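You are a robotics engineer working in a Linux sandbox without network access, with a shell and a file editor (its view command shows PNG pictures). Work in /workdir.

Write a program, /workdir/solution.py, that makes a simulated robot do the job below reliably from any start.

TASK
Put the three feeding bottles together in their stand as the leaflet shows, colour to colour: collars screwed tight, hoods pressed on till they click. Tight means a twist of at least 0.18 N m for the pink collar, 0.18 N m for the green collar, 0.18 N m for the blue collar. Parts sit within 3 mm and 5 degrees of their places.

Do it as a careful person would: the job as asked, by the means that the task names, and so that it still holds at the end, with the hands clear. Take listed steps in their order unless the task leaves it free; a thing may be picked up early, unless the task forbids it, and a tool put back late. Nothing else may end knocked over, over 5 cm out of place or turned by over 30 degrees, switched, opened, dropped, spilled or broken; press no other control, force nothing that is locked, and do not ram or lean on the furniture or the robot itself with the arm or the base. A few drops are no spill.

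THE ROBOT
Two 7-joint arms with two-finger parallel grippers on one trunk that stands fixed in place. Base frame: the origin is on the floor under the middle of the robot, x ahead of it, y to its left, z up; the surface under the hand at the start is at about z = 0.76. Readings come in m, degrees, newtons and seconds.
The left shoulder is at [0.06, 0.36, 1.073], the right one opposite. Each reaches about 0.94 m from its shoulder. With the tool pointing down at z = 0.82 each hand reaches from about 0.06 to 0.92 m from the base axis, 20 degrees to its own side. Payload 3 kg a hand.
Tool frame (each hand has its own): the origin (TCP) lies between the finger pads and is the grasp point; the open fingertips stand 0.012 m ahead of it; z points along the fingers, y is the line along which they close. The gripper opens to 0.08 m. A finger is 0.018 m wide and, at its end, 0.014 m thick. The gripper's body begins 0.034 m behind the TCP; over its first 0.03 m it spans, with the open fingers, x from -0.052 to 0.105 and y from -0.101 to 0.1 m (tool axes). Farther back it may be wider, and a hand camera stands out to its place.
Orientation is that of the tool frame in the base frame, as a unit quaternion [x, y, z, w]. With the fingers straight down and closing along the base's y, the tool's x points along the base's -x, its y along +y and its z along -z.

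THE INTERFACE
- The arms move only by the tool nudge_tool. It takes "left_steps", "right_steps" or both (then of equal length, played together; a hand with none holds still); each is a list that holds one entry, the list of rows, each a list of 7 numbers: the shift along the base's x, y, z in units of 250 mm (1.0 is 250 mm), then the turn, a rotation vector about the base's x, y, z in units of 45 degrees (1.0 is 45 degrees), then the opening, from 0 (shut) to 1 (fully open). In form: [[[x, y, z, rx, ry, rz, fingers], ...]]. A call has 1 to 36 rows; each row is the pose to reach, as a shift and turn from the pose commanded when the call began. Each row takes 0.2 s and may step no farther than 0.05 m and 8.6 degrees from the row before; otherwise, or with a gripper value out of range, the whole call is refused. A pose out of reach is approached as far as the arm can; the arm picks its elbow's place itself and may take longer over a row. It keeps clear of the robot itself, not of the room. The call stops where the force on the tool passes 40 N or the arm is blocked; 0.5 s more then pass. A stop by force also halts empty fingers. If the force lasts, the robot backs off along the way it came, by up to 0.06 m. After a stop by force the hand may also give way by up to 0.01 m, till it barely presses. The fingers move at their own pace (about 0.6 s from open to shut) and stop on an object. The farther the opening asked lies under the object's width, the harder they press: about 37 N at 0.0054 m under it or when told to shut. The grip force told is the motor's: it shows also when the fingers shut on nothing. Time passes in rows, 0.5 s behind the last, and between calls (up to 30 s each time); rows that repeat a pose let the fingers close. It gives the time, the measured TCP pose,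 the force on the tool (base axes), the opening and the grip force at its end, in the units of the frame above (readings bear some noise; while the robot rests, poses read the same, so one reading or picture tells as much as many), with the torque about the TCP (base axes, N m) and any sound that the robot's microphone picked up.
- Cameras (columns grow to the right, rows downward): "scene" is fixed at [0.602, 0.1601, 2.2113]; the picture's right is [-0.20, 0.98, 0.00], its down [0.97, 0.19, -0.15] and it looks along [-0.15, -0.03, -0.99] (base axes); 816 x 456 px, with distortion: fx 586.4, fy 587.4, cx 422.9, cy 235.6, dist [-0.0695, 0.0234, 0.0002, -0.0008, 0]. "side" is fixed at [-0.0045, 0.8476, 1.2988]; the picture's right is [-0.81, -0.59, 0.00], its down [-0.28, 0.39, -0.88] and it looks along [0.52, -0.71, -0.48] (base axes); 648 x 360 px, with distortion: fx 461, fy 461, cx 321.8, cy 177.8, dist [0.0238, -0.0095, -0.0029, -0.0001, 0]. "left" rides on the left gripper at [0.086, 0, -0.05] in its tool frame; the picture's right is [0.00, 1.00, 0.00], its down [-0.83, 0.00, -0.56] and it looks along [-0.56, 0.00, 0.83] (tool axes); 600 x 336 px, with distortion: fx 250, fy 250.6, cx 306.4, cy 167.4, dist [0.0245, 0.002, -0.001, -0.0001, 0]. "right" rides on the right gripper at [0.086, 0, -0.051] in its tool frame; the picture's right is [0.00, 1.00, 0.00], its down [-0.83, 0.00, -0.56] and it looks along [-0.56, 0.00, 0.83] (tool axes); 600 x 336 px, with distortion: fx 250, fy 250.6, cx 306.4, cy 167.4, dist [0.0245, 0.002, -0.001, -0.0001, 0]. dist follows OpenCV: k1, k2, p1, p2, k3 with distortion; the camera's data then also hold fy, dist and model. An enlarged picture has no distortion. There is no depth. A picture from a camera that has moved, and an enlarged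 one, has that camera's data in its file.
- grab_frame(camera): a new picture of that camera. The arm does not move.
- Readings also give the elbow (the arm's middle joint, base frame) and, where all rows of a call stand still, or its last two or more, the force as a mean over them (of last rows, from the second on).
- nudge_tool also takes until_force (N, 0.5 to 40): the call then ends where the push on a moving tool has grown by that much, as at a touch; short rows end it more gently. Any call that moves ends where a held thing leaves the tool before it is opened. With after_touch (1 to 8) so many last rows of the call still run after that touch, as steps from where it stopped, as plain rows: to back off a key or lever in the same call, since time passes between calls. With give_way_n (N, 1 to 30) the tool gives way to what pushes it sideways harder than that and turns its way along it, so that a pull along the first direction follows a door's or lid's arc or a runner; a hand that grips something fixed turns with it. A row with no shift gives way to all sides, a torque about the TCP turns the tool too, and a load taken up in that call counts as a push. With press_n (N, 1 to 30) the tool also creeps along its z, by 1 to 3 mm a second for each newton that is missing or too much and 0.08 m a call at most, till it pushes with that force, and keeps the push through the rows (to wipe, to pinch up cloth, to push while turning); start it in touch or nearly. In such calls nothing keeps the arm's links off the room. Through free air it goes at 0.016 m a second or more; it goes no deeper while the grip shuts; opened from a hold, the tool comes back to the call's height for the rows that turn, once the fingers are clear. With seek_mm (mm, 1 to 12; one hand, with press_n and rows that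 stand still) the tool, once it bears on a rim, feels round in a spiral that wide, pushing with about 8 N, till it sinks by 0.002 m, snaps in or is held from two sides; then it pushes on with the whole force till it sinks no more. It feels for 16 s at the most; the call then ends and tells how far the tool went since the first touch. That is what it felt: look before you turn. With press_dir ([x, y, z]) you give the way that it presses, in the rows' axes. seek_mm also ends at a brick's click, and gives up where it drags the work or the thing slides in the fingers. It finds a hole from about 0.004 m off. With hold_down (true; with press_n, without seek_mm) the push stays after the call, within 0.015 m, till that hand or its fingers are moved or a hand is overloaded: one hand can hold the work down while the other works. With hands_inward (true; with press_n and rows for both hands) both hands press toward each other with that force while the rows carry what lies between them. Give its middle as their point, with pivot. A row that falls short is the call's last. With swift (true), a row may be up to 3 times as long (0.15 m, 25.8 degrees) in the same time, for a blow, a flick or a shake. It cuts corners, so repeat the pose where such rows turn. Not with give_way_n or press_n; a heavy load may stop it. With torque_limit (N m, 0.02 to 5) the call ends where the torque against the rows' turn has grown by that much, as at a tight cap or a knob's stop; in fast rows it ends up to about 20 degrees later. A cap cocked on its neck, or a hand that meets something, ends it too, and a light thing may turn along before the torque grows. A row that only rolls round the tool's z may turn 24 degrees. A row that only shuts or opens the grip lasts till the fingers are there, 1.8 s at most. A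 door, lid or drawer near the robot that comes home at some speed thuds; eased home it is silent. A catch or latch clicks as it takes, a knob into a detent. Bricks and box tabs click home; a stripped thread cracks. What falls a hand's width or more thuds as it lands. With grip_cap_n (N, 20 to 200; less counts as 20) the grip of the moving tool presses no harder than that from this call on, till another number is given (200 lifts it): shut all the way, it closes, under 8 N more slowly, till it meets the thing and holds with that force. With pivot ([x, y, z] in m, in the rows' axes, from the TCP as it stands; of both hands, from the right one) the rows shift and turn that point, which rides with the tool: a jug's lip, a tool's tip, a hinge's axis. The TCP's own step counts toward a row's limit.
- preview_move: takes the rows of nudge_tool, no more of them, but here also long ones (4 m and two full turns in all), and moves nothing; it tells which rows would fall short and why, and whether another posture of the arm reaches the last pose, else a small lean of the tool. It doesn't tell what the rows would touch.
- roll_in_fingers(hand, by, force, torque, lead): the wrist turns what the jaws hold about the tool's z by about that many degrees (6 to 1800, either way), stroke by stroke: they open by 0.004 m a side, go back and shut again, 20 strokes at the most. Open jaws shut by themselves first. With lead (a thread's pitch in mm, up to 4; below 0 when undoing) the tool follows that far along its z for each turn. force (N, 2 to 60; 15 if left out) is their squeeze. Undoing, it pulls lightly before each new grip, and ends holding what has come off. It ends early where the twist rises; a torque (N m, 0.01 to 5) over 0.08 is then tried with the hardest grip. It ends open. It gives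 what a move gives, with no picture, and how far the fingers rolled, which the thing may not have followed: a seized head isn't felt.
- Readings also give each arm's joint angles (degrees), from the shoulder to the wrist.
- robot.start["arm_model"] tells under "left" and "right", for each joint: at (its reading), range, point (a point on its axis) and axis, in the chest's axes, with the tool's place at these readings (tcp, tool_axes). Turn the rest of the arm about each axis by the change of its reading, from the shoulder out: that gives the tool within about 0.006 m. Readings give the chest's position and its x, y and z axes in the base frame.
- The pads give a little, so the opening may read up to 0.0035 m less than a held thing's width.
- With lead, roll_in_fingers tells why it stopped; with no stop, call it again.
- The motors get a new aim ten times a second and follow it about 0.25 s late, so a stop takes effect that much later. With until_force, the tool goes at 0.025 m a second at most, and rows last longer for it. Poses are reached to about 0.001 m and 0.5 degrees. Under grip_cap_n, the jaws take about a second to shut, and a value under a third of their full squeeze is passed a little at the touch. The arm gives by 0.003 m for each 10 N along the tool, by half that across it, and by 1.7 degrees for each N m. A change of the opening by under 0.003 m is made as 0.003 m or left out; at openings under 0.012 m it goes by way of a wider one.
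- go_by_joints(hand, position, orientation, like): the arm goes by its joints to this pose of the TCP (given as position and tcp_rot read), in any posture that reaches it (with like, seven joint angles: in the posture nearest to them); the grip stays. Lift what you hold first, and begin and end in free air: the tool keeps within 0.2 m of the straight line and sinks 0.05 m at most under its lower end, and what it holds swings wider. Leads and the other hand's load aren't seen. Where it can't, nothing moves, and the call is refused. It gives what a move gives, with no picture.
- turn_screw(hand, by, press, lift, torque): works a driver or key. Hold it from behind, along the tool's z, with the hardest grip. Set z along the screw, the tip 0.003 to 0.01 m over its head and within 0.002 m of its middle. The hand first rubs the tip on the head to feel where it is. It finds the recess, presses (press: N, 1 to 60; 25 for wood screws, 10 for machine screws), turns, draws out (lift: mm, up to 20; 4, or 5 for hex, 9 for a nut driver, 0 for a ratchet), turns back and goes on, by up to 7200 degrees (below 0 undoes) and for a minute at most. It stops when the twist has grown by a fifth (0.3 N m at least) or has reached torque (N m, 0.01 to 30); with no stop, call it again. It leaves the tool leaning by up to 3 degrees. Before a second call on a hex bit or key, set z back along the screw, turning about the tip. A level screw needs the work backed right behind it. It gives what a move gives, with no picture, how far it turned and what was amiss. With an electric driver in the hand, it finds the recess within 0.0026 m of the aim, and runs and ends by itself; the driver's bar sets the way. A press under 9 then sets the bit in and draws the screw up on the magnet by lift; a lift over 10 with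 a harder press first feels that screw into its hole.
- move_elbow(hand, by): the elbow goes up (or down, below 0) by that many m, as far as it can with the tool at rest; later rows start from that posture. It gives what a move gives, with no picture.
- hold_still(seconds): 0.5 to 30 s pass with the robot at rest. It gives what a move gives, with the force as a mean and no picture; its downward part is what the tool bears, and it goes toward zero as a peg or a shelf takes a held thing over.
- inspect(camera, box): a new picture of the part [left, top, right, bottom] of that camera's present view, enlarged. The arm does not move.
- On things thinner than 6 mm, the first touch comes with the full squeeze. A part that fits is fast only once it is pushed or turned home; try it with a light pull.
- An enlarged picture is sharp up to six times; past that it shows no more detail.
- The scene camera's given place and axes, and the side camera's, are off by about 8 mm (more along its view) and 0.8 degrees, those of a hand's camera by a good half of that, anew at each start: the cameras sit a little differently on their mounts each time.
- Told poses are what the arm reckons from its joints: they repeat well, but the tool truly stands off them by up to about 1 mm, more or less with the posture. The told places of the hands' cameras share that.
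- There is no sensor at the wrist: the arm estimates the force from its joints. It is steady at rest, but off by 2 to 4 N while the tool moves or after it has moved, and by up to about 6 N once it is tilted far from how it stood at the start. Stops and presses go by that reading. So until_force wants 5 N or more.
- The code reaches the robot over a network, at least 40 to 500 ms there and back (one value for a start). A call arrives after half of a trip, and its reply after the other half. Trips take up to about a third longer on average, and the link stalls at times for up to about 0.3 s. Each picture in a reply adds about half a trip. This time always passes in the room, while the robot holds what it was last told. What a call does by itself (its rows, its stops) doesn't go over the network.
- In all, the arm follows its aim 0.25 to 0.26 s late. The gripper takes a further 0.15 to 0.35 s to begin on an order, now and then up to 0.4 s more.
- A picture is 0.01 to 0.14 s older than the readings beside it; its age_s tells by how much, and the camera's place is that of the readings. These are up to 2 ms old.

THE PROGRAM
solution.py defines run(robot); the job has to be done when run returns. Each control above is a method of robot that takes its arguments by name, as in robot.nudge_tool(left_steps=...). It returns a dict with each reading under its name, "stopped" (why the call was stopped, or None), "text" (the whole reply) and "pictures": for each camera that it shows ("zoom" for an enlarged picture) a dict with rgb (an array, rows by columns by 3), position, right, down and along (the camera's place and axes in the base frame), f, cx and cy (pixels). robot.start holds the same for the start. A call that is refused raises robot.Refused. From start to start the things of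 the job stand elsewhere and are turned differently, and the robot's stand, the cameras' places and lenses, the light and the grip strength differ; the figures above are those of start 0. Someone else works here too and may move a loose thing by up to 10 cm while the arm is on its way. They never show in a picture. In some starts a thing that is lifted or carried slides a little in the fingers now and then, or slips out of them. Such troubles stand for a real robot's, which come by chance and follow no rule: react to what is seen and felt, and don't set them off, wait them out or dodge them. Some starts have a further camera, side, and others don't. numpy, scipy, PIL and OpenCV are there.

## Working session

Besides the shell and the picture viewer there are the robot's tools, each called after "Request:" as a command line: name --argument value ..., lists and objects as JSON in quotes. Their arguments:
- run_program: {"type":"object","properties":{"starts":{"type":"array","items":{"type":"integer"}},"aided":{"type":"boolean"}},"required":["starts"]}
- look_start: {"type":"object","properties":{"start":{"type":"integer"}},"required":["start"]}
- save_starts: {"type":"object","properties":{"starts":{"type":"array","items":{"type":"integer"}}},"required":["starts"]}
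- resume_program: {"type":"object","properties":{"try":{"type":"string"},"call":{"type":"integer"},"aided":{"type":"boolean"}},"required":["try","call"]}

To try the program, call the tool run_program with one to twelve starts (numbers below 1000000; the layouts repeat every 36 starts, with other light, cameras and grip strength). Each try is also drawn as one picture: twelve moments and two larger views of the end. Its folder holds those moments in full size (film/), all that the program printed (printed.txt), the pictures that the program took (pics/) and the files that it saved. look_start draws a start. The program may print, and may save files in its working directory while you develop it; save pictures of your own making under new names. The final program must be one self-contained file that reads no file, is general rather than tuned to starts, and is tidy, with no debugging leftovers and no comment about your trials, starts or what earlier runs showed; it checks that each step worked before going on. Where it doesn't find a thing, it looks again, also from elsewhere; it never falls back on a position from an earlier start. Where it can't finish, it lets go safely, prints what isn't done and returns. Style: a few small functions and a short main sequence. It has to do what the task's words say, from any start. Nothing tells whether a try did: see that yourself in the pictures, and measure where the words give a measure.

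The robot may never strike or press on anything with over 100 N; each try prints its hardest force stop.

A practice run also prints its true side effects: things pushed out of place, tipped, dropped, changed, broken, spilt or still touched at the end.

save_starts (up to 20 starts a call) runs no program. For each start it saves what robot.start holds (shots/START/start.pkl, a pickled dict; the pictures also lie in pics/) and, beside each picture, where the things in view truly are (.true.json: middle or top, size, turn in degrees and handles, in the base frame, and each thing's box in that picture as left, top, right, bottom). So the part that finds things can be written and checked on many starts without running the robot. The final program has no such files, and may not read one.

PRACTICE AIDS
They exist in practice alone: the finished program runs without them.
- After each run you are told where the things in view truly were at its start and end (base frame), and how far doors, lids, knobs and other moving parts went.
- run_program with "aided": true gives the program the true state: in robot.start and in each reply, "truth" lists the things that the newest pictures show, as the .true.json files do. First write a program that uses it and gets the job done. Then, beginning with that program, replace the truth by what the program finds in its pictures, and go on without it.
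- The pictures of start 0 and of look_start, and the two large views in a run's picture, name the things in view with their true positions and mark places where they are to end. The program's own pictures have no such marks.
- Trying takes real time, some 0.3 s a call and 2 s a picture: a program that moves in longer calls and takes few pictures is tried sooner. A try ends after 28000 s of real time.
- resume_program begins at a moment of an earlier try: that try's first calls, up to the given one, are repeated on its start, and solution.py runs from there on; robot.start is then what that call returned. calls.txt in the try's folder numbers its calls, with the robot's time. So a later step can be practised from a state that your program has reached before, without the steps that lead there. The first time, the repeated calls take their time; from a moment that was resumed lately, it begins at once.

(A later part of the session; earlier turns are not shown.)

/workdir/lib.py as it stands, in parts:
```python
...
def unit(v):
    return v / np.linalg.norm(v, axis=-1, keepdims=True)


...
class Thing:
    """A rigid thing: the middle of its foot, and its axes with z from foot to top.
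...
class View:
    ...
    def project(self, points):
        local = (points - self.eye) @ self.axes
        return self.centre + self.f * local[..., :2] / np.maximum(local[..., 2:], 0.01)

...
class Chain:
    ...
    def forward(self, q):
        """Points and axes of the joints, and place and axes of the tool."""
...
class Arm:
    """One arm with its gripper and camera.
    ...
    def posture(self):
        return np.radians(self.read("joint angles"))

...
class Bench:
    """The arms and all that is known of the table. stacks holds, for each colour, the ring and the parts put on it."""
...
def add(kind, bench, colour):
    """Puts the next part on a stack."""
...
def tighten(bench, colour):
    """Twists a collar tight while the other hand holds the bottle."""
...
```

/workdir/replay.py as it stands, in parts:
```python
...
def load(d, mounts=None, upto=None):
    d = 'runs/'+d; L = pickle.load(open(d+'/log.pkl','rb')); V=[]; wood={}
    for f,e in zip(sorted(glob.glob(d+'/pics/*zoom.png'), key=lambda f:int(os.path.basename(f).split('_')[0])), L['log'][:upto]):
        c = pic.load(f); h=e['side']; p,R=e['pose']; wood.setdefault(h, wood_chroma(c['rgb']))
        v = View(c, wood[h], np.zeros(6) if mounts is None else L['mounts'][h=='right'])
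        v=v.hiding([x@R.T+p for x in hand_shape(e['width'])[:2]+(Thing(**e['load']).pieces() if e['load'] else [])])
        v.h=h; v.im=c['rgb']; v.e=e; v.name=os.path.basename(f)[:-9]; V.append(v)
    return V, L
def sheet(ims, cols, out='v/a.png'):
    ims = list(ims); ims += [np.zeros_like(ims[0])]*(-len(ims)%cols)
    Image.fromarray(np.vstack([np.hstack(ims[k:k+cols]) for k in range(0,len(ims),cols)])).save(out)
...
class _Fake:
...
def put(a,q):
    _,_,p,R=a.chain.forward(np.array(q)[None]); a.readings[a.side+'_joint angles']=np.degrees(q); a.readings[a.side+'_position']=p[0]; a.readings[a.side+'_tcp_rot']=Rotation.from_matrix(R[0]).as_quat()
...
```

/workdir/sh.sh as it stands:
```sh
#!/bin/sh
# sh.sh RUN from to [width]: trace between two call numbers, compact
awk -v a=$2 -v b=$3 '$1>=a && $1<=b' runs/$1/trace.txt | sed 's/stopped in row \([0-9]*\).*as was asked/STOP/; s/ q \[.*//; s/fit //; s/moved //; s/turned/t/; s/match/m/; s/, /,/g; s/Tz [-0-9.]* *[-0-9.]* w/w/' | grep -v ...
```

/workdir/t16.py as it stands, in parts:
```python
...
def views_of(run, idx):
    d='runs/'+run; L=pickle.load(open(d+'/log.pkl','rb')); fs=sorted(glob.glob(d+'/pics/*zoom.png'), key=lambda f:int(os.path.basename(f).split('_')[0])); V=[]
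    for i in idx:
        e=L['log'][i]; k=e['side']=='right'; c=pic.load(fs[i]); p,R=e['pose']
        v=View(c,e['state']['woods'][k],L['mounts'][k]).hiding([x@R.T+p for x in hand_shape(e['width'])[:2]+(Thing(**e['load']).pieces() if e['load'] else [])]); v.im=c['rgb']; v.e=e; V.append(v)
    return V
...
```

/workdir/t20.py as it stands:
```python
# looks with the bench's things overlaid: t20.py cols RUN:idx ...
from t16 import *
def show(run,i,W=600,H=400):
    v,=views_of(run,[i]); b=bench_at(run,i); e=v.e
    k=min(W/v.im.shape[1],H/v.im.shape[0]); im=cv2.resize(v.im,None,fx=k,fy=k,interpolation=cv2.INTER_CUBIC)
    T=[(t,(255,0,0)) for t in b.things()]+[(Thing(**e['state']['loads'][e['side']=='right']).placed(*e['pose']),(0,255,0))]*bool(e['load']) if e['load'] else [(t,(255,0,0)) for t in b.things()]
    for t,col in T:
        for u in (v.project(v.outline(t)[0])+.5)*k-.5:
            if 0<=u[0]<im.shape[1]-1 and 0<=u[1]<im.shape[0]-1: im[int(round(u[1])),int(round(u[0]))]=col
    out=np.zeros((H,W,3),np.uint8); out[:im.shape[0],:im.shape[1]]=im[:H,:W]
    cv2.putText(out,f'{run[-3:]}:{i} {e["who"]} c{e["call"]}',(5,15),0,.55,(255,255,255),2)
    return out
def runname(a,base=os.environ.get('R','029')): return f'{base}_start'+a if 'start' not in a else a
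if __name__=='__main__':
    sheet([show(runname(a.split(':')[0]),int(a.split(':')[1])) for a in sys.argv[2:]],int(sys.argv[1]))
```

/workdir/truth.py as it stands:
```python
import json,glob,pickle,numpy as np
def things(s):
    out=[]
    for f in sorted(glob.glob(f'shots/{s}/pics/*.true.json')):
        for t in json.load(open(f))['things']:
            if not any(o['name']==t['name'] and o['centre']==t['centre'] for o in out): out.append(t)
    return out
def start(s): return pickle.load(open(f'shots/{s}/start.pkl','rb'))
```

View /workdir/v/a.png

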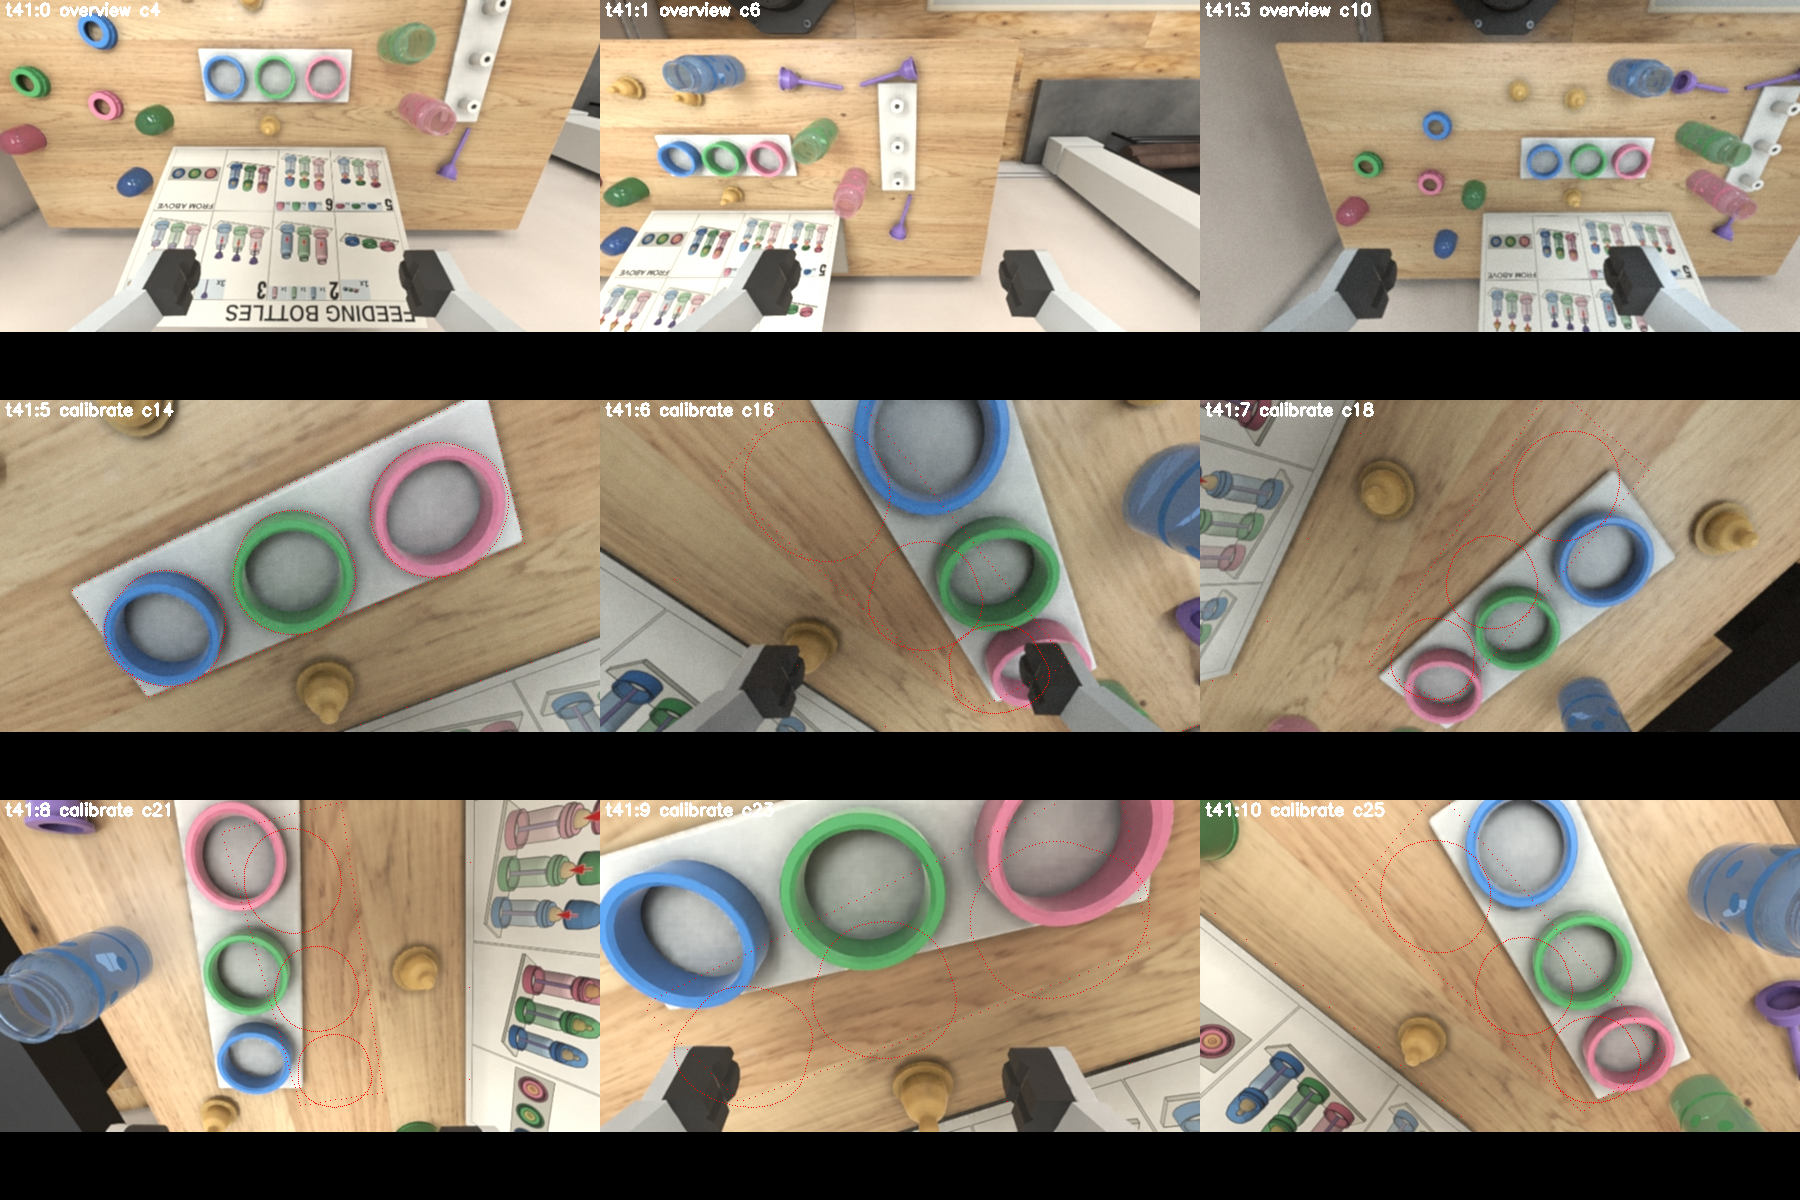

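```bash
cd /workdir && for sc in 42:405 45:279 46:399 47:177 47:235; do s=${sc%:*}; c=${sc#*:}; echo "-- $s"; awk -v c=$c '$1>=c-3 && $1<=c+4' runs/029_start$s/trace.txt | grep -v " fit \| look " | sed 's/F \[.*\] Tz.*w 0/w 0/' | cut -c1-150; grep "^ *$c " runs/029_start$s/calls.txt | cut -c1-330; done
```

```text
-- 42
 402  754.5   r jaws  [0.7241, -0.2284, 0.7867] w 0.0467  q [8, 44, 2, 100, 24, 33, 93]
 404  757.5   r rise  [0.7242, -0.2286, 0.987] w 0.0467  q [10, 24, -2, 100, 19, 52, 100]
 404  757.5 == line_up right pink
 405  757.5   r go  [0.7242, -0.2286, 0.987] w 0.0467  q [10, 24, -2, 100, 19, 52, 100]
 405  757.5 !! it found no way there; nothing moved
 405  757.5 == recover
 406  759.5   r withdraw  [0.7242, -0.2287, 1.0168] w 0.0467  q [10, 22, -2, 98, 18, 56, 101]
 407  761.3   r rise  [0.724, -0.2285, 1.1165] w 0.0467  q [10, 18, -2, 89, 16, 68, 105]
 408  764.8   r park  [0.3795, -0.3101, 1.1697] w 0.0462  q [8, -36, 0, 137, 1, 90, 8]
 409  767.8   l go  [0.5195, 0.2011, 1.1701] w 0.0461  q [19, -8, -1, 111, 3, 86, 18]
405 759.5 s nudge_tool
-- 45
 276  466.6   l jaws  [0.3222, 0.465, 0.7996] w 0.0313  q [144, -11, -163, 154, 164, -3, 3]
 278  468.6   l rise  [0.3218, 0.4648, 0.8538] w 0.0307  q [74, -6, -93, 155, 164, -13, 1]
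 278  468.6 == line_up left blue
 279  468.6   l go  [0.3218, 0.4648, 0.8538] w 0.0307  q [74, -6, -93, 155, 164, -13, 1]
 279  468.6 !! it found no way there; nothing moved
 279  468.6 == recover
 280  470.3   l withdraw  [0.3219, 0.4647, 0.8834] w 0.0307  q [40, -9, -58, 155, 162, -19, 4]
 281  472.3   l rise  [0.3225, 0.4635, 0.9196] w 0.0307  q [35, -18, -49, 155, 152, -27, 16]
 282  472.3   l park  [0.3225, 0.4635, 0.9196] w 0.0307  q [35, -18, -49, 155, 152, -27, 16]
 282  472.3 !! it found no way there; nothing moved
 282  472.3 == recover
 283  473.8   l withdraw  [0.3222, 0.4642, 0.9501] w 0.0307  q [31, -22, -44, 153, 153, -33, 15]
279 470.3 s nudge_tool
-- 46
 396  669.6   r rise  [0.5978, 0.0611, 0.977] w 0.0638  q [45, 29, -8, 92, 5, 60, 35]
 396  669.6 == tighten blue
 396  669.6 == hold_bottle left cost 1.4 open 0.072 blue bottle
 397  673.8   r park  [0.3795, -0.3099, 1.1697] w 0.0638  q [8, -36, 0, 137, 2, 90, 8]
 398  680.6   l go  [0.395, 0.0321, 1.2001] w 0.0544  q [162, 69, -119, 144, 28, 38, 34]
 399  680.6   l go  [0.395, 0.0321, 1.2001] w 0.0544  q [162, 69, -119, 144, 28, 38, 34]
 399  680.6 !! it found no way there; nothing moved
 399  680.6 == recover
 400  687.8   l park  [0.3703, 0.5, 1.1701] w 0.0544  q [-22, -34, 0, 135, -4, 88, -22]
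 401  689.9   l go  [0.5203, 0.1995, 1.1704] w 0.0544  q [18, -7, 0, 110, 3, 86, 18]
 403  692.6   l go  [0.3694, 0.5002, 1.17] w 0.0544  q [-22, -34, 0, 135, -4, 88, -22]
399 687.8 s go_by_joints
-- 47
 174  303.4   r rise  [0.2985, 0.1406, 0.8398] w 0.0248  q [63, 23, 2, 126, -1, 31, -84]
 176  305.5   r rise  [0.2987, 0.1405, 0.9798] w 0.0248  q [61, 7, 4, 124, 0, 49, -84]
 176  305.5 == pick right tube cost 1.1 open 0.054
 177  305.5   r go  [0.2987, 0.1405, 0.9798] w 0.0248  q [61, 7, 4, 124, 0, 49, -84]
 177  305.5 !! it found no way there; nothing moved
 177  305.5 == recover
 178  307.6   r withdraw  [0.2993, 0.1404, 1.0103] w 0.0248  q [60, 5, 4, 122, 0, 53, -84]
 179  309.3   r rise  [0.2989, 0.1404, 1.1105] w 0.0248  q [60, 0, 5, 113, 0, 67, -84]
 180  312.4   r park  [0.3801, -0.3096, 1.1703] w 0.0248  q [9, -36, 0, 137, 1, 89, 8]
 181  315.3   l go  [0.5195, 0.2014, 1.1697] w 0.0545  q [18, -8, 0, 111, 3, 86, 17]
177 307.6 s nudge_tool
-- 47
 233  394.2   r go  [0.3802, -0.3102, 1.17] w 0.0182  q [8, -36, 0, 136, 2, 90, 8]
 234  394.2 == add tube pink
 234  394.2 == pick right tube cost 1.8 open 0.054
 235  394.2   r go  [0.3802, -0.3102, 1.17] w 0.0182  q [8, -36, 0, 136, 2, 90, 8]
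 235  394.2 !! it found no way there; nothing moved
 235  394.2 == recover
 236  401.6   l go  [0.5197, 0.2013, 1.1698] w 0.0545  q [17, -7, 1, 111, 3, 86, 17]
 238  404.6   l go  [0.3705, 0.4992, 1.1698] w 0.0545  q [-22, -34, 0, 135, -4, 88, -22]
235 401.7 s inspect
```

```bash
cd /workdir && awk '$1>=262 && $1<=279' runs/029_start45/trace.txt | grep -v " look " | sed 's/F \[.*\] Tz.*w 0/w 0/' | cut -c1-150; python3 - <<'E'
import truth,numpy as np
s=truth.start(0)
for h in ('left','right'): print(s['arm_model'][h]['range'])
E
head -c 600 runs/029_start47/calls.txt; ls runs/029_start47 runs/029_start47/film
```

```text
 263  445.5   l lay_down  [0.4033, 0.1834, 0.8827] w 0.0519  q [24, -1, 2, 150, 8, 43, 19]
 264  446.9   l touch  [0.4038, 0.1835, 0.8751] w 0.0519 stopped in row 3 (left hand): the force on the tool changed by as much as was asked; the c q 
 265  448.1   l jaws  [0.4038, 0.1834, 0.8751] w 0.0699  q [23, 0, 2, 150, 8, 42, 19]
 266  449.6   l rise  [0.4033, 0.1839, 0.9346] w 0.0699  q [23, -8, 2, 149, 7, 52, 20]
 267  449.6    fit lay_down pink bottle moved [8.2, 9.5, 0.0] turned 0.0 match 0.17 [0.3866, 0.1932, 0.8302]
 268  451.6   l rise  [0.4028, 0.183, 1.0748] w 0.0699  q [22, -21, 2, 138, 6, 75, 22]
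 268  451.6 == pick left tube cost 1.4 open 0.054
 269  457.1   l go  [0.323, 0.465, 0.9099] w 0.0699  q [32, -14, -46, 155, 155, -24, 17]
 271  459.4   l jaws  [0.3235, 0.465, 0.9099] w 0.0529  q [33, -14, -47, 155, 156, -24, 16]
 272  461.2   l pick  [0.3224, 0.4647, 0.8378] w 0.0529  q [103, -5, -115, 157, 148, -9, 27]
 273  461.2    fit pick tube moved [0.8, -3.1, 4.6] turned 4.8 match 1.00 [0.3721, 0.4695, 0.7768]
 274  462.5   l pick  [0.3225, 0.464, 0.8236] w 0.0529  q [116, -6, -125, 160, 133, -6, 42]
 275  464.5   l pick  [0.3226, 0.4653, 0.7961] w 0.0529  left hand out of reach, approached as far as the arm can: row 7 (row 7: joint 3, 5 at its end
 276  466.6   l jaws  [0.3222, 0.465, 0.7996] w 0.0313  q [144, -11, -163, 154, 164, -3, 3]
 277  466.6    fit slip tube moved [-1.4, 0.1, 0.9] turned 6.5 match 0.76 [-0.0014, 0.0001, 0.0519]
 278  468.6   l rise  [0.3218, 0.4648, 0.8538] w 0.0307  q [74, -6, -93, 155, 164, -13, 1]
 278  468.6 == line_up left blue
 279  468.6   l go  [0.3218, 0.4648, 0.8538] w 0.0307  q [74, -6, -93, 155, 164, -13, 1]
 279  468.6 !! it found no way there; nothing moved
 279  468.6 == recover
[[-164.0, 164.0], [-99.0, 99.0], [-164.0, 164.0], [6.0, 174.0], [-164.0, 164.0], [-33.0, 179.0], [-209.0, 119.0]]
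[[-164.0, 164.0], [-99.0, 99.0], [-164.0, 164.0], [6.0, 174.0], [-164.0, 164.0], [-33.0, 179.0], [-209.0, 119.0]]
1 1.8 s go_by_joints
2 3.6 s go_by_joints
3 6.4 s go_by_joints
4 6.6 s inspect
5 9.6 s go_by_joints
6 9.7 s inspect
7 11.5 s go_by_joints
8 11.7 s inspect
9 13.4 s go_by_joints
10 13.6 s inspect
11 15.6 s go_by_joints
12 15.8 s inspect
13 19.4 s go_by_joints
14 19.6 s inspect
15 22.3 s go_by_joints
16 22.5 s inspect
17 25.3 s go_by_joints
18 25.4 s inspect
19 28.4 s go_by_joints
20 30.8 s go_by_joints
21 30.9 s inspect
22 33.6 s go_by_joints
23 33.8 s inspect
24 36.5 s go_by_joints
25 36.7 s inspect
26 52.3 s go_by_joints
27 54.7 s go_by_joints
28 54.9 s inspect
29 56.4 s nudge_tool
30 58.3 s runs/029_start47:
calls.txt
film
film.png
log.pkl
pics
printed.txt
solution.py
trace.txt

runs/029_start47/film:
00_0s.png
01_25s.png
02_58s.png
03_88s.png
04_113s.png
05_151s.png
06_196s.png
07_252s.png
08_312s.png
09_412s.png
10_510s.png
11_616s.png
```

```bash
cd /workdir && cat fake.py fk.sh dev_resume.py resume.py dev_stop.py
```

```text
"""kinematic fake robot: runs the planner over the stored layouts. python3 fake.py first last"""
import os, lib, truth, pickle, sys, time, traceback
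from lib import *
LAY=pickle.load(open('layouts.pkl','rb'))
try: TABLES=pickle.load(open('tables.pkl','rb'))
except Exception: TABLES={}
OUT=[]; S={}
class Robot:
    class Refused(Exception): pass
    def __init__(s,n): s.start=truth.start(n); s.n=n; s.clock=0
    def arm(s,side): return S['b'].arms[side=='right']
    def set(s,a,q):
        _,_,p,R=a.chain.forward(q[None]); a.readings.update({a.side+'_joint angles':np.degrees(q),a.side+'_position':p[0],a.side+'_tcp_rot':Rotation.from_matrix(R[0]).as_quat()})
    def check(s,a,path,what):
        b=S['b']; path=np.array(path); P,R=a.chain.forward(path)[2:]
        ends=[P[0],P[-1]]+([P[k]+R[k]@a.load.place for k in (0,-1)] if a.load else [])
        near=lambda t,r: any(np.linalg.norm((t.middle()-e)[:2])<r for e in ends)
        out=[] if what=='swing' else [t for t in b.loose if near(t,.045 if t.kind=='tube' else .025)]+[t for st in b.stacks.values() if near(st[0],.04) for t in st]
        hold=any(f.name in('hold_bottle','tighten') for f in traceback.extract_stack()) and what!='swing'
        if hold: out+=[t for st in b.stacks.values() for t in st[1:]]
        room=b.room(*out); m=room.margin(a,path,a.width(),a.load if what=='swing' or P[:,2].min()>.9 else None).min()
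        o=b.other(a); mine,his=balls(a,path),balls(o,o.posture()[None]); g=apart(mine[:,:6] if hold else mine,his).min()
        if m<.002 or g<.0:
            OUT.append('%s %s %s room %.0f other %.0f'%(a.side[0],what,[f.name for f in traceback.extract_stack()][3:-4],m*1000,g*1000))
    def go_by_joints(s,hand,position,orientation,like):
        a=s.arm(hand); q,ok=a.chain.refine(np.radians([like]),np.array([position]),Rotation.from_quat([orientation]).as_matrix())
        if not ok[0]: OUT.append('swing unreachable')
        s.check(a,np.linspace(a.posture(),q[0],24),'swing'); s.set(a,q[0]); s.clock+=3; return dict(stopped=None,text='')
    def nudge_tool(s,left_steps=None,right_steps=None,**o):
        a=s.arm('left' if left_steps else 'right'); rows=np.array((left_steps or right_steps)[0]); p,R=a.pose(); q=a.posture()[None]; path=[q[0]]; short=False
        d=np.diff(np.vstack([np.zeros(7),rows]),axis=0)
        if len(rows)>36 or np.linalg.norm(d[:,:3],axis=1).max()>.2 or np.linalg.norm(d[:,3:6],axis=1).max()*45>(24 if abs(R[2,2])>.999 and not d[:,3:5].any() else 8.6): raise s.Refused('rows')
        if np.abs(rows[:,:6]).max()>1e-9:
          for r in rows[:-1] if len(rows)<8 else list(rows[:-2:2])+[rows[-1]]:
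            q,ok=a.chain.refine(q,(p+r[:3]*.25)[None],(turn(np.radians(r[3:6]*45))@R)[None],16); path.append(q[0]); short|=not ok[0]
          if short and np.linalg.norm(a.chain.forward(q)[2][0]-p-rows[-1,:3]*.25)>.0015: OUT.append('short %s %.0f mm'%([f.name for f in traceback.extract_stack()][3:-3],1000*np.linalg.norm(a.chain.forward(q)[2][0]-p-rows[-1,:3]*.25)))
          s.check(a,path,'nudge'); s.set(a,q[0])
        w=rows[-1,6]*.08
        if w==0:
            w=a.width()
            if 'grip_cap_n' in o:
                t=min([t for t in S['b'].loose]+[st[-1] for st in S['b'].stacks.values()],key=lambda t:np.linalg.norm((t.middle()-p)[:2]))
                w=.0528 if t.kind=='collar' and .8<p[2]<.87 else HANDLING[t.kind].width
                if t.kind=='tube' and (p-t.place)@t.frame[:,2]<.075: w=.007
        a.readings[a.side+'_gripper_width']=w; s.clock+=.2*len(rows)+1
        return dict(stopped=None,text='heard: snap' if 'press_n' in o else '')
_init=Bench.__init__
def init(s,r): _init(s,r); S['b']=s; S['n']=r.n; [r.set(a,a.posture()) for a in s.arms]
Bench.__init__=init
class V:
    def hiding(s,p): return s
Arm.look=lambda s,*t:V()
Arm.slip=lambda s,v:Thing(s.load.kind,s.load.colour,np.zeros(3),np.eye(3),1.0)
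lib.fit=lambda things,*a,**k:[replace(t,match=1.0) for t in things]
Bench.confirm=lambda s,a:V()
def note_furniture(s,v):
    if s.table: return
    L=LAY[S['n']]; s.fixtures=[Thing(**t) for t in L['fix']]; s.note_stand([Thing(**t) for t in L['rings']]); back=s.fixtures[0].place[0]+0.11
    s.table=(np.array([back-.55,(-.45 if TABLES[S['n']]<-.43 and S['n']!=12 else -.396)]),np.array([back,.68])); S['parts']=[Thing(**t) for t in L['parts']]
Bench.note_furniture=note_furniture
def note_parts(s,v):
    if 'parts' in S:
        s.loose=S.pop('parts')
        if os.environ.get('T'):
            l=foreseen(s,'collar'); s.stacks=l.stacks; s.loose=[p for p in s.loose if p.kind=='hood']; s.busy=(0,'pink')
            for st in s.stacks.values():
                st[2].colour='purple'; st[3].colour='amber'; st[-1].worked=1
Bench.note_parts=note_parts; Bench.note_perched=lambda s,v:None
_cal=Bench.calibrate
def cal(s,a,v): _cal(s,a,v); a.mount+=1e-6
Bench.calibrate=cal
def twist(arm,helper):
    arm.press(25,-TWIST_STROKE,rows=15); release_collar(arm,TWIST_STROKE); return .6
lib.twist=twist
_ld=lib.lay_down
def lay_down(b,a):
    S['lay'].append(str(a.load)); _ld(b,a)
    t=b.loose[-1]
    if t.kind=='tube':
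        yaw=np.degrees(np.arctan2(*t.frame[1::-1,2])); r=resting('tube','purple',[81],[yaw])[0]; b.loose[-1]=replace(r,place=r.place+np.append(t.middle()[:2],0))
    else: t.place[2]-=np.vstack(t.pieces())[:,2].min()-TABLE
lib.lay_down=lay_down
lib.print=lambda s: OUT.append(s+str(S['b'].busy)) if 'tight at' not in s else None
def play(n):
    OUT.clear(); S['lay']=[]; t0=time.time(); r=Robot(n)
    try: run(r)
    except Exception: OUT.append(traceback.format_exc()[-700:])
    print(n,'sim %.0f real %.0f'%(r.clock,time.time()-t0),S['lay'],*['\n    %s x%d'%kv for kv in Counter(OUT).items()],flush=True)
if os.environ.get('T'): del STEPS['hood']
if __name__=='__main__':
    for n in map(int,sys.argv[1:]): play(n)
#!/bin/sh
# fk.sh layouts... (T=1 for tightening only)
export OMP_NUM_THREADS=1 OPENBLAS_NUM_THREADS=1
printf '%s\n' "$@" | xargs -P2 -n3 python3 fake.py 2>&1 | sed "s/'work', //; s/, 'travel'//; s/'//g"
def resumed(robot):
    robot.start.setdefault("pictures", {})
    for side in ("left", "right"):
        robot.start["pictures"][side] = robot.grab_frame(camera=side)["pictures"][side]
    STATE["calls"] += 2
    bench = Bench(robot); restore(bench, SAVED)
    return bench
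"""resume.py RUN CALL -> prints dev code that restores the bench as it was after that call"""
import pickle,sys,base64,zlib
S=pickle.load(open(f'runs/{sys.argv[1]}/log.pkl','rb'))['states']; s=S[min(k for k in S if k>=int(sys.argv[2]))]
print('import base64,zlib\nSAVED=pickle.loads(zlib.decompress(base64.b64decode(%r)))\nSTATE["calls"]=%s'%(base64.b64encode(zlib.compress(s)),sys.argv[2]))
def dev_run(robot):
    bench = resumed(robot)
    arm, helper = bench.arms
    y0 = arm.pose()[1]
    def rel(tag):
        t = {x["name"]: x for x in robot.grab_frame(camera="right")["truth"]}
        c, b = t["blue collar"], t["blue feeding bottle"]
        key = [k for k in c if "turn" in k or "yaw" in k][0]
        print(tag, "hand %.1f rel %.1f bottle %.1f Tz %.2f %.2f Fz %.0f" % (Rotation.from_matrix(arm.pose()[1] @ y0.T).as_rotvec(degrees=True)[2], c[key] - b[key], b[key], arm.read("wrist_torque")[2], helper.read("wrist_torque")[2], arm.read("contact_force")[2]))
    rel("start")
    for force, steps in ((15, (-2, -2, -2)), (25, (0, -2, -2, 4, 4, 4, 4, 4, 4, -4, -4, -4, -4, -4, -4))):
        for a in steps:
            arm.press(force, a, rows=4); rel("P%d %+d" % (force, a))
    release_collar(arm); rel("free")
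```

```bash
cd /workdir && cat >> replay.py <<'E'
def bench_call(run, call):
    """bench as after a call, with both arms' logged postures"""
    L=pickle.load(open(f'runs/{run}/log.pkl','rb')); S=L['states']; s=pickle.loads(S[max(k for k in S if k<=call)]); b=Bench(_Fake(int(run.split('start')[1])))
    T=lambda d: d and Thing(**d)
    b.table=s['table']; b.fixtures=[T(d) for d in s['fixtures']]; b.loose=[T(d) for d in s['loose']]; b.stacks={c:[T(d) for d in v] for c,v in s['stacks'].items()}
    for a,m,w,l,g in zip(b.arms,s['mounts'],s['woods'],s['loads'],s['sights']): a.mount,a.wood,a.load,a.sight=m,w,T(l),T(g)
    for l in open(f'runs/{run}/trace.txt'):
        m=re.match(r' *(\d+) +\S+ +([lr]) .* w (\S+) .*q (\[.*\])',l)
        if m and int(m[1])<=call:
            a=b.arms[m[2]=='r']; put(a,np.radians(eval(m[4]))); a.readings[a.side+'_gripper_width']=float(m[3])
    return b
E
cat > t22.py <<'E'
from replay import *
import lib
def swing(s,place,frame,posture):
    path=np.linspace(s.posture(),posture,30); J,_,P,R=s.chain.forward(path); d=unit(P[-1]-P[0]); t=np.clip((P-P[0])@d,0,np.linalg.norm(P[-1]-P[0]))
    print(s.side,place.round(3),np.degrees(posture).round().astype(int),'tool z',frame[:,2].round(2),'off line %.3f sink %.3f'%(np.linalg.norm(P-P[0]-t[:,None]*d,axis=1).max(),min(P[0,2],P[-1,2])-P[:,2].min()),'elbow',J[-1,3].round(2),'wrist',J[-1,5].round(2))
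    put(s,posture)
Arm.swing=swing
class Stop(Exception): pass
def stop(*a): raise Stop
Bench.confirm=stop
for run,c,f in (('42',404,lambda b:add('collar',b,'pink')),('47',176,lambda b:add('tube',b,'pink')),('47',233,lambda b:add('tube',b,'pink')),('46',396,lambda b:tighten(b,'blue'))):
    b=bench_call('029_start'+run,c); print('--',run,[np.degrees(a.posture()).round() for a in b.arms])
    try: f(b)
    except Stop: pass
E
python3 t22.py
```

```text
-- 42 [array([-22., -34.,   0., 135.,  -4.,  88., -22.]), array([ 10.,  24.,  -2., 100.,  19.,  52., 100.])]
right [0.605 0.27  1.023] [  50   54    0   47   -6   65 -158] tool z [ 0.23  0.13 -0.97] off line 0.061 sink 0.000 elbow [ 0.25 -0.13  1.19] wrist [0.51 0.18 1.2 ]
-- 47 [array([-22., -34.,   0., 135.,  -4.,  88., -21.]), array([ 61.,   7.,   4., 124.,   0.,  49., -84.])]
right [0.26  0.163 0.984] [ 80  16   0 113 -39  72 -50] tool z [ 0.55 -0.32 -0.77] off line 0.016 sink 0.010 elbow [ 0.09 -0.2   1.35] wrist [0.15 0.15 1.18]
-- 47 [array([-22., -34.,   0., 135.,  -4.,  88., -21.]), array([  8., -36.,   0., 136.,   2.,  90.,   8.])]
right [0.26  0.162 0.982] [ 78  13   0 116 -33  65 -54] tool z [ 0.45 -0.26 -0.86] off line 0.095 sink 0.000 elbow [ 0.09 -0.21  1.36] wrist [0.17 0.13 1.19]
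-- 46 [array([-22., -34.,   0., 135.,  -4.,  88., -22.]), array([45., 29., -8., 92.,  5., 60., 35.])]
right [ 0.38 -0.31  1.17] [  8 -36   0 136   1  90   8] tool z [-0.17  0.   -0.98] off line 0.071 sink 0.000 elbow [-0.06 -0.38  1.38] wrist [ 0.33 -0.32  1.39]
left [0.395 0.032 1.2  ] [ 154   82 -117  142   47   47   21] tool z [ 0.81  0.11 -0.57] off line 0.344 sink 0.331 elbow [-0.18  0.16  1.15] wrist [0.18 0.04 1.25]
left [0.395 0.032 0.962] [153  72 -80 152  62  17  33] tool z [ 0.81  0.11 -0.57] off line 0.022 sink 0.000 elbow [-0.18  0.15  1.16] wrist [0.18 0.05 1.02]
```

```bash
cd /workdir && python3 - <<'E'
from PIL import Image
import glob
a=Image.open('runs/029_start47/film/07_252s.png'); print(a.size)
fs=['runs/029_start47/film/07_252s.png','runs/029_start46/film/08_546s.png']
fs=[fs[0]]+sorted(glob.glob('runs/029_start46/film/*'))[8:10]
ims=[Image.open(f).convert('RGB') for f in fs]+[Image.open('start0/pics/000_scene.png').convert('RGB')]
W=max(i.width for i in ims);H=max(i.height for i in ims)
s=Image.new('RGB',(2*W,2*H))
for k,i in enumerate(ims): s.paste(i,(k%2*W,k//2*H))
s.save('v/a.png'); print(s.size)
E
```

```text
(640, 400)
(1632, 912)
```

View /workdir/v/a.png

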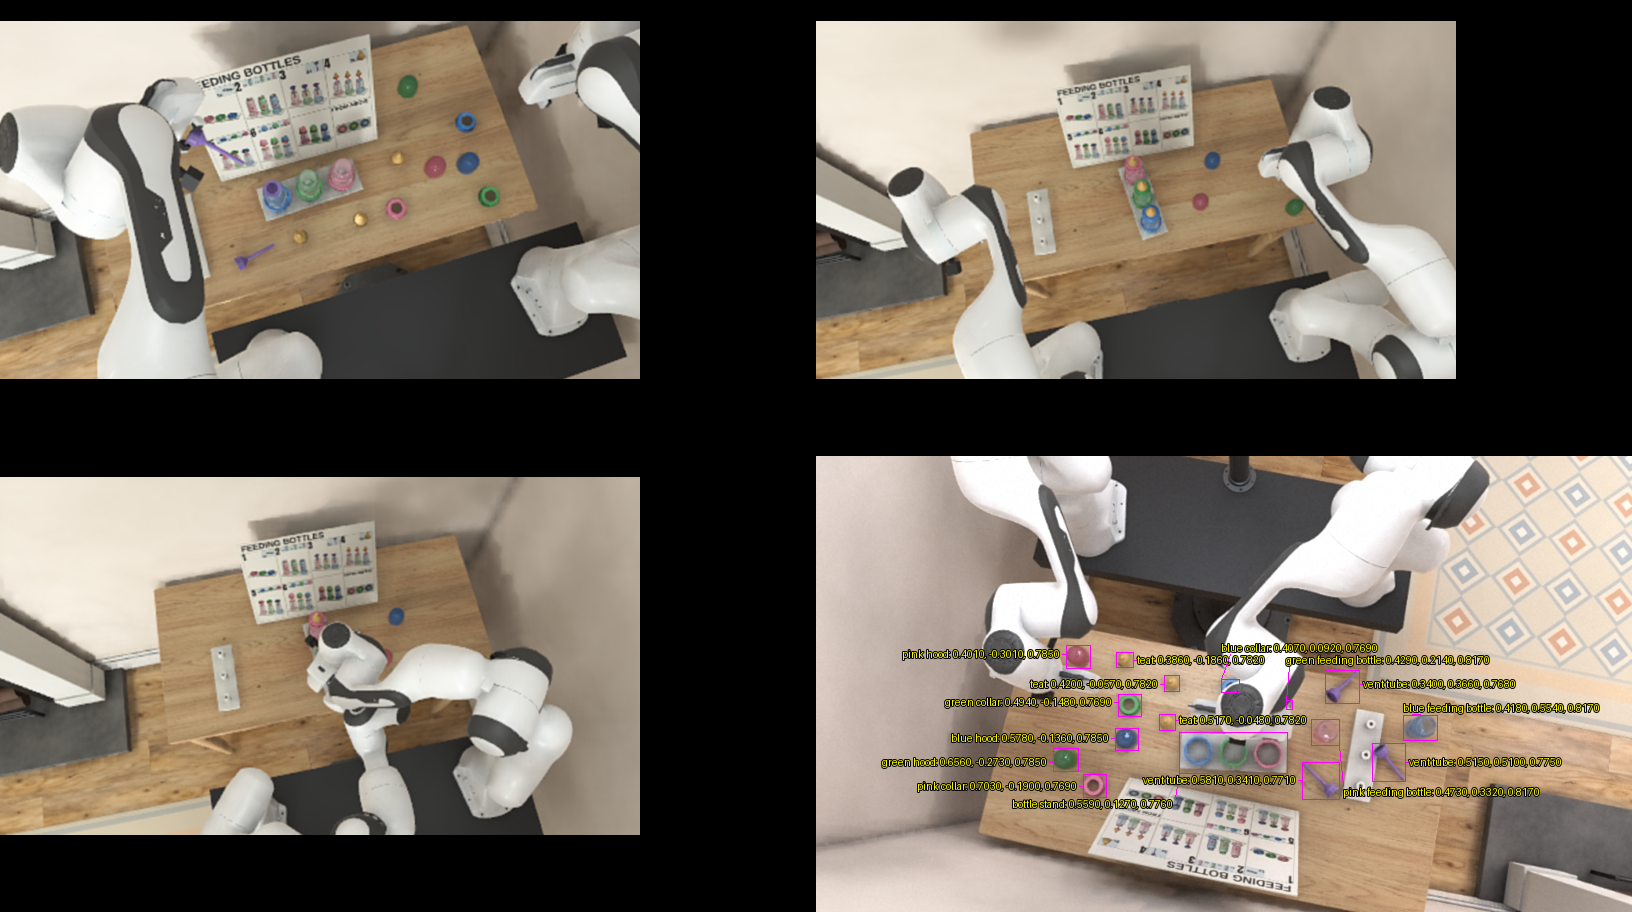

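```bash
cd /workdir && echo 37; ./sh.sh 029_start37 362 402 130; ./sh.sh 029_start37 594 603 130; echo 36; ./sh.sh 029_start36 540 557 150; ./sh.sh 029_start36 612 621 130
```

```text
37
362 r press {'press_n': 20,'torque_limit': 1.0} [0.5647,0.1833,0.899] F [0.0,0.1,19.0] w 0.0457 
363 r jaws [0.5638,0.182,0.8994] F [0.3,1.6,4.5] w 0.0457 
364 r jaws [0.5639,0.1818,0.8995] F [-0.2,-0.1,0.2] w 0.0638 
365 r release_collar [0.5628,0.1813,0.8982] F [-0.7,0.0,-0.4] w 0.0638 
366 r take_collar [0.5627,0.182,0.8993] F [-0.6,-0.4,0.2] w 0.0638 
367 r jaws [0.5629,0.1819,0.8995] F [-0.2,-0.3,0.3] w 0.0469 
368 r press {'press_n': 20,'torque_limit': 1.0} [0.5643,0.1842,0.8967] F [-1.1,-1.9,19.9] w 0.0469 
369 r jaws [0.5635,0.1822,0.8971] F [0.1,1.5,3.4] w 0.0469 
370 r jaws [0.5629,0.1817,0.8966] F [0.0,0.9,3.5] w 0.0639 
371 r release_collar [0.5652,0.1821,0.9011] F [3.6,0.9,6.6] w 0.0639 
372 r take_collar [0.5641,0.1816,0.9015] F [4.4,1.6,10.2] w 0.0641 
373 r jaws [0.5653,0.1815,0.9068] F [6.4,-0.2,18.1] w 0.0 
374 r jaws [0.5653,0.181,0.9066] F [4.7,0.6,11.1] w 0.0 
375 r jaws [0.5659,0.1806,0.9071] F [0.3,0.1,-0.2] w 0.0643 
376 r take_collar [0.559,0.1818,0.892] F [0.5,0.0,0.7] w 0.0643 
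377 r jaws [0.559,0.1818,0.892] F [0.5,0.1,0.6] w 0.0469 
378 r press {'press_n': 20,'torque_limit': 1.0} [0.5613,0.1826,0.8913] F [0.1,0.6,1.9] w 0.0 stopped in row 3 (right hand): the he
378 !! the part slipped out of the fingers
378 == recover
379 r jaws [0.5614,0.1821,0.8917] F [0.3,0.2,1.2] w 0.018 
380 r withdraw [0.5608,0.1821,0.9215] F [-0.4,0.0,-0.1] w 0.018 
381 r rise [0.561,0.1823,1.0213] F [-0.6,1.8,-0.9] w 0.018 
392 survey nipple [-1.0,-0.1,0.0] t 0.0 m 0.89 [0.5432,0.0993,0.9096]
392 survey nipple [0.0,0.0,0.0] t 0.0 m 0.00 [0.5638,0.1831,0.9096]
392 survey teat [0.0,0.0,0.0] t 0.0 m 0.00 [0.5638,0.1859,0.9041]
392 survey flange [0.0,0.0,0.0] t 0.0 m 0.00 [0.564,0.1856,0.8855]
392 survey green bottle [-8.2,-0.9,-0.0] t 0.0 m 0.27 [0.5549,0.1834,0.827]
392 survey nipple [0.3,-0.3,0.0] t 0.0 m 0.72 [0.5837,0.2666,0.9096]
401 note_perched flange [0.0,0.0,0.0] t 0.0 m 0.00 [0.5638,0.1831,0.8905]
401 == add tube green
401 !! no tube for the green bottle is to be seen
401 == recover
594 r withdraw [0.5108,0.0897,0.8611] F [-0.9,2.1,-1.6] w 0.0709 
595 r rise [0.5117,0.0896,0.9617] F [-1.4,3.6,-1.4] w 0.0709 
597 == tighten pink
597 == hold_bottle right cost 0.7 open 0.072 pink bottle
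600 r jaws [0.5493,0.2743,0.9557] F [-0.2,1.3,-0.6] w 0.0709 
601 r hold_bottle [0.5474,0.274,0.8574] F [-1.9,2.6,2.6] w 0.0709 
602 r hold_bottle [0.5502,0.2734,0.8565] F [-0.3,2.2,-1.3] w 0.0709 STOP; the 
602 !! the hand met something at the pink bottle
602 == recover
603 r withdraw [0.5266,0.2791,0.8745] F [1.6,2.2,-2.2] w 0.0709 
36
540 r pick [0.5785,-0.1356,0.8401] F [-0.6,-0.6,2.0] w 0.0696 
541 pick blue hood [-0.5,0.1,0.0] t 0.0 m 0.74 [0.5772,-0.1353,0.7848]
542 r pick [0.5769,-0.1346,0.8255] F [-0.5,-0.8,1.0] w 0.0696 
543 r pick [0.5773,-0.1354,0.7848] F [-0.7,-0.5,1.2] w 0.0696 
544 r jaws [0.5772,-0.1354,0.7848] F [-0.7,-0.5,1.3] w 0.0529 
545 slip blue hood [-0.5,1.4,1.5] t 0.2 m 0.88 [-0.0005,0.0014,0.0262]
546 r rise [0.577,-0.1355,0.9844] F [-0.9,-0.8,0.6] w 0.0529 
546 == line_up right blue
548 slip blue hood [-0.4,-0.8,0.9] t 1.8 m 0.91 [-0.0004,-0.0008,0.0257]
549 r line_up [0.5723,0.0424,0.975] F [-0.2,-0.2,2.2] w 0.0529 
550 note_top nipple [1.7,2.9,0.0] t 0.0 m 1.00 [0.574,0.0461,0.9096]
550 slip blue hood [0.4,-0.4,0.1] t 0.6 m 0.88 [0.0004,-0.0004,0.0248]
551 r line_up [0.5746,0.0468,0.975] F [-0.4,-0.9,1.4] w 0.0529 
552 note_top nipple [0.1,-0.5,0.0] t 0.0 m 1.00 [0.5741,0.0456,0.9096]
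552 slip blue hood [0.2,-0.4,-0.1] t 0.7 m 0.88 [0.0002,-0.0004,0.0246]
553 r line_up [0.5748,0.0459,0.958] F [0.3,-0.9,0.9] w 0.0529 
553 == lower right
554 r touch [0.5752,0.0469,0.9117] F [0.5,-0.2,1.2] w 0.0529 STOP; the
555 r press {'press_n': 24,'torque_limit': 2} [0.577,0.0489,0.9093] F [-3.3,-1.2,22.9] w 0.0529 
556 r press {'press_n': 30,'torque_limit': 2} [0.5778,0.0495,0.9083] F [-3.6,-0.8,30.3] w 0.0529 
556 !! the blue hood did not click
556 == recover
557 r withdraw [0.575,0.0469,0.9383] F [0.9,-0.3,-1.0] w 0.0529 
612 survey blue hood [-1.0,-0.7,0.0] t 0.0 m 0.72 [0.5726,0.0446,0.9098]
612 survey nipple [-1.5,-1.2,0.0] t 0.0 m 0.98 [0.5584,0.1272,0.9096]
612 survey nipple [-1.0,-2.5,0.0] t 0.0 m 0.98 [0.546,0.2109,0.9096]
612 == add hood green
612 == pick right green hood cost 0.1 open 0.070
615 r jaws [0.6568,-0.273,0.9849] F [0.3,-0.9,2.0] w 0.0699 
616 r pick [0.6566,-0.2723,0.8403] F [-0.5,-0.5,0.5] w 0.0699 
617 pick green hood [-1.7,-0.0,-0.0] t 0.0 m 0.37 [0.655,-0.2725,0.7847]
618 r pick [0.6551,-0.2723,0.8248] F [-0.5,0.7,1.2] w 0.0699 
619 r pick [0.6549,-0.2729,0.786] F [0.2,-0.1,5.0] w 0.0699 
620 r jaws [0.6542,-0.2729,0.7851] F [0.7,-0.4,2.1] w 0.0 
620 !! the fingers missed the green hood
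620 == recover
621 r jaws [0.6543,-0.2729,0.7852] F [0.7,-0.4,2.1] w 0.0181 
```

```bash
cd /workdir && ./sh.sh 029_start37 305 361 130 | grep -v " jaws \| release"; grep "look .* overview" runs/029_start37/trace.txt | awk '$1>378 && $1<402 {printf "%s ", $4}'; grep "look " runs/029_start36/trace.txt | awk '$1>612 && $1<622 {printf "%s ", $4}'
```

```text
307 r take_collar [0.5428,0.0981,0.9019] F [0.2,1.2,-0.5] w 0.0638 
309 r press {'press_n': 20,'torque_limit': 1.0} [0.545,0.0997,0.8988] F [-0.4,-0.8,18.4] w 0.0469 
313 r take_collar [0.5425,0.0981,0.9005] F [0.8,0.6,-0.3] w 0.0639 
315 r press {'press_n': 20,'torque_limit': 1.0} [0.5447,0.1003,0.8979] F [1.6,2.0,19.6] w 0.0457 
319 r take_collar [0.543,0.0979,0.8992] F [0.3,1.0,0.6] w 0.0638 
321 r press {'press_n': 20,'torque_limit': 1.0} [0.5443,0.1004,0.8967] F [-0.4,1.7,20.1] w 0.0469 
325 r take_collar [0.5431,0.0978,0.8991] F [0.1,0.4,0.2] w 0.0639 
327 r press {'press_n': 20,'torque_limit': 1.0} [0.545,0.0999,0.8966] F [1.2,1.1,21.1] w 0.0462 
331 r rise [0.5428,0.0982,0.9784] F [-0.5,2.0,1.2] w 0.0643 
331 == run_down green
335 r run_down [0.5626,0.1814,0.9094] F [-0.3,0.6,-0.3] w 0.0643 
336 r take_collar [0.5635,0.1813,0.9061] F [-0.1,0.5,0.3] w 0.0643 
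338 r press {'press_n': 20,'torque_limit': 1.0} [0.564,0.1828,0.9022] F [-3.5,0.0,18.5] w 0.0457 
342 r take_collar [0.5626,0.1817,0.9045] F [0.5,0.9,-1.3] w 0.0638 
344 r press {'press_n': 20,'torque_limit': 1.0} [0.565,0.1824,0.9015] F [0.7,-0.8,20.7] w 0.0469 
348 r take_collar [0.5626,0.1819,0.9032] F [0.5,0.6,-0.2] w 0.0639 
350 r press {'press_n': 20,'torque_limit': 1.0} [0.564,0.1828,0.9003] F [-2.6,-0.3,19.6] w 0.0457 
354 r take_collar [0.5629,0.1813,0.9015] F [0.1,0.1,-0.4] w 0.0638 
356 r press {'press_n': 20,'torque_limit': 1.0} [0.5651,0.1832,0.8991] F [-0.7,-0.2,20.3] w 0.0469 
360 r take_collar [0.5634,0.1812,0.901] F [0.1,-1.1,0.4] w 0.0639 
88 89 90 91 92 93 94 95 96 133 134 
```

```bash
cd /workdir && python3 - <<'E'
from t20 import *
ims=[]
for run,i,t in (('37',88,None),('37',91,None),('37',95,None)):
    v,=views_of('029_start'+run,[i]); c=v.project(np.array([.564,.183,.85])); M=np.array([[4,0,300-4*c[0]],[0,4,200-4*c[1]]]); ims.append(cv2.warpAffine(v.im,M,(600,400),flags=cv2.INTER_CUBIC))
ims+=[show('029_start36',133),show('029_start36',134)]
fs=sorted(glob.glob('runs/029_start37/film/*')); print(fs)
ims.append(cv2.resize(np.array(Image.open(fs[-1]).convert('RGB')),(600,400)))
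sheet(ims,3)
E
sed -n 1,40p runs/029_start37/printed.txt | cut -c1-200
```

```text
['runs/029_start37/film/00_0s.png', 'runs/029_start37/film/01_35s.png', 'runs/029_start37/film/02_84s.png', 'runs/029_start37/film/03_137s.png', 'runs/029_start37/film/04_203s.png', 'runs/029_start37/film/05_290s.png', 'runs/029_start37/film/06_403s.png', 'runs/029_start37/film/07_558s.png', 'runs/029_start37/film/08_727s.png', 'runs/029_start37/film/09_900s.png', 'runs/029_start37/film/10_1052s.png', 'runs/029_start37/film/11_1226s.png']
Trouble: the part slipped out of the fingers.
Trouble: no tube for the green bottle is to be seen.
Trouble: no tube for the green bottle is to be seen.
Trouble: no tube for the green bottle is to be seen.
Trouble: no tube for the green bottle is to be seen.
Trouble: no tube for the green bottle is to be seen.
Trouble: no tube for the green bottle is to be seen.
The blue collar is tight at 0.61 N m.
Trouble: the hand met something at the pink bottle.
The pink collar is tight at 0.56 N m.
Trouble: the blue hood is not seen where it was.
Not done: the green bottle lacks its vent tube and all that comes after.
real 2557 sim 1226.2
```

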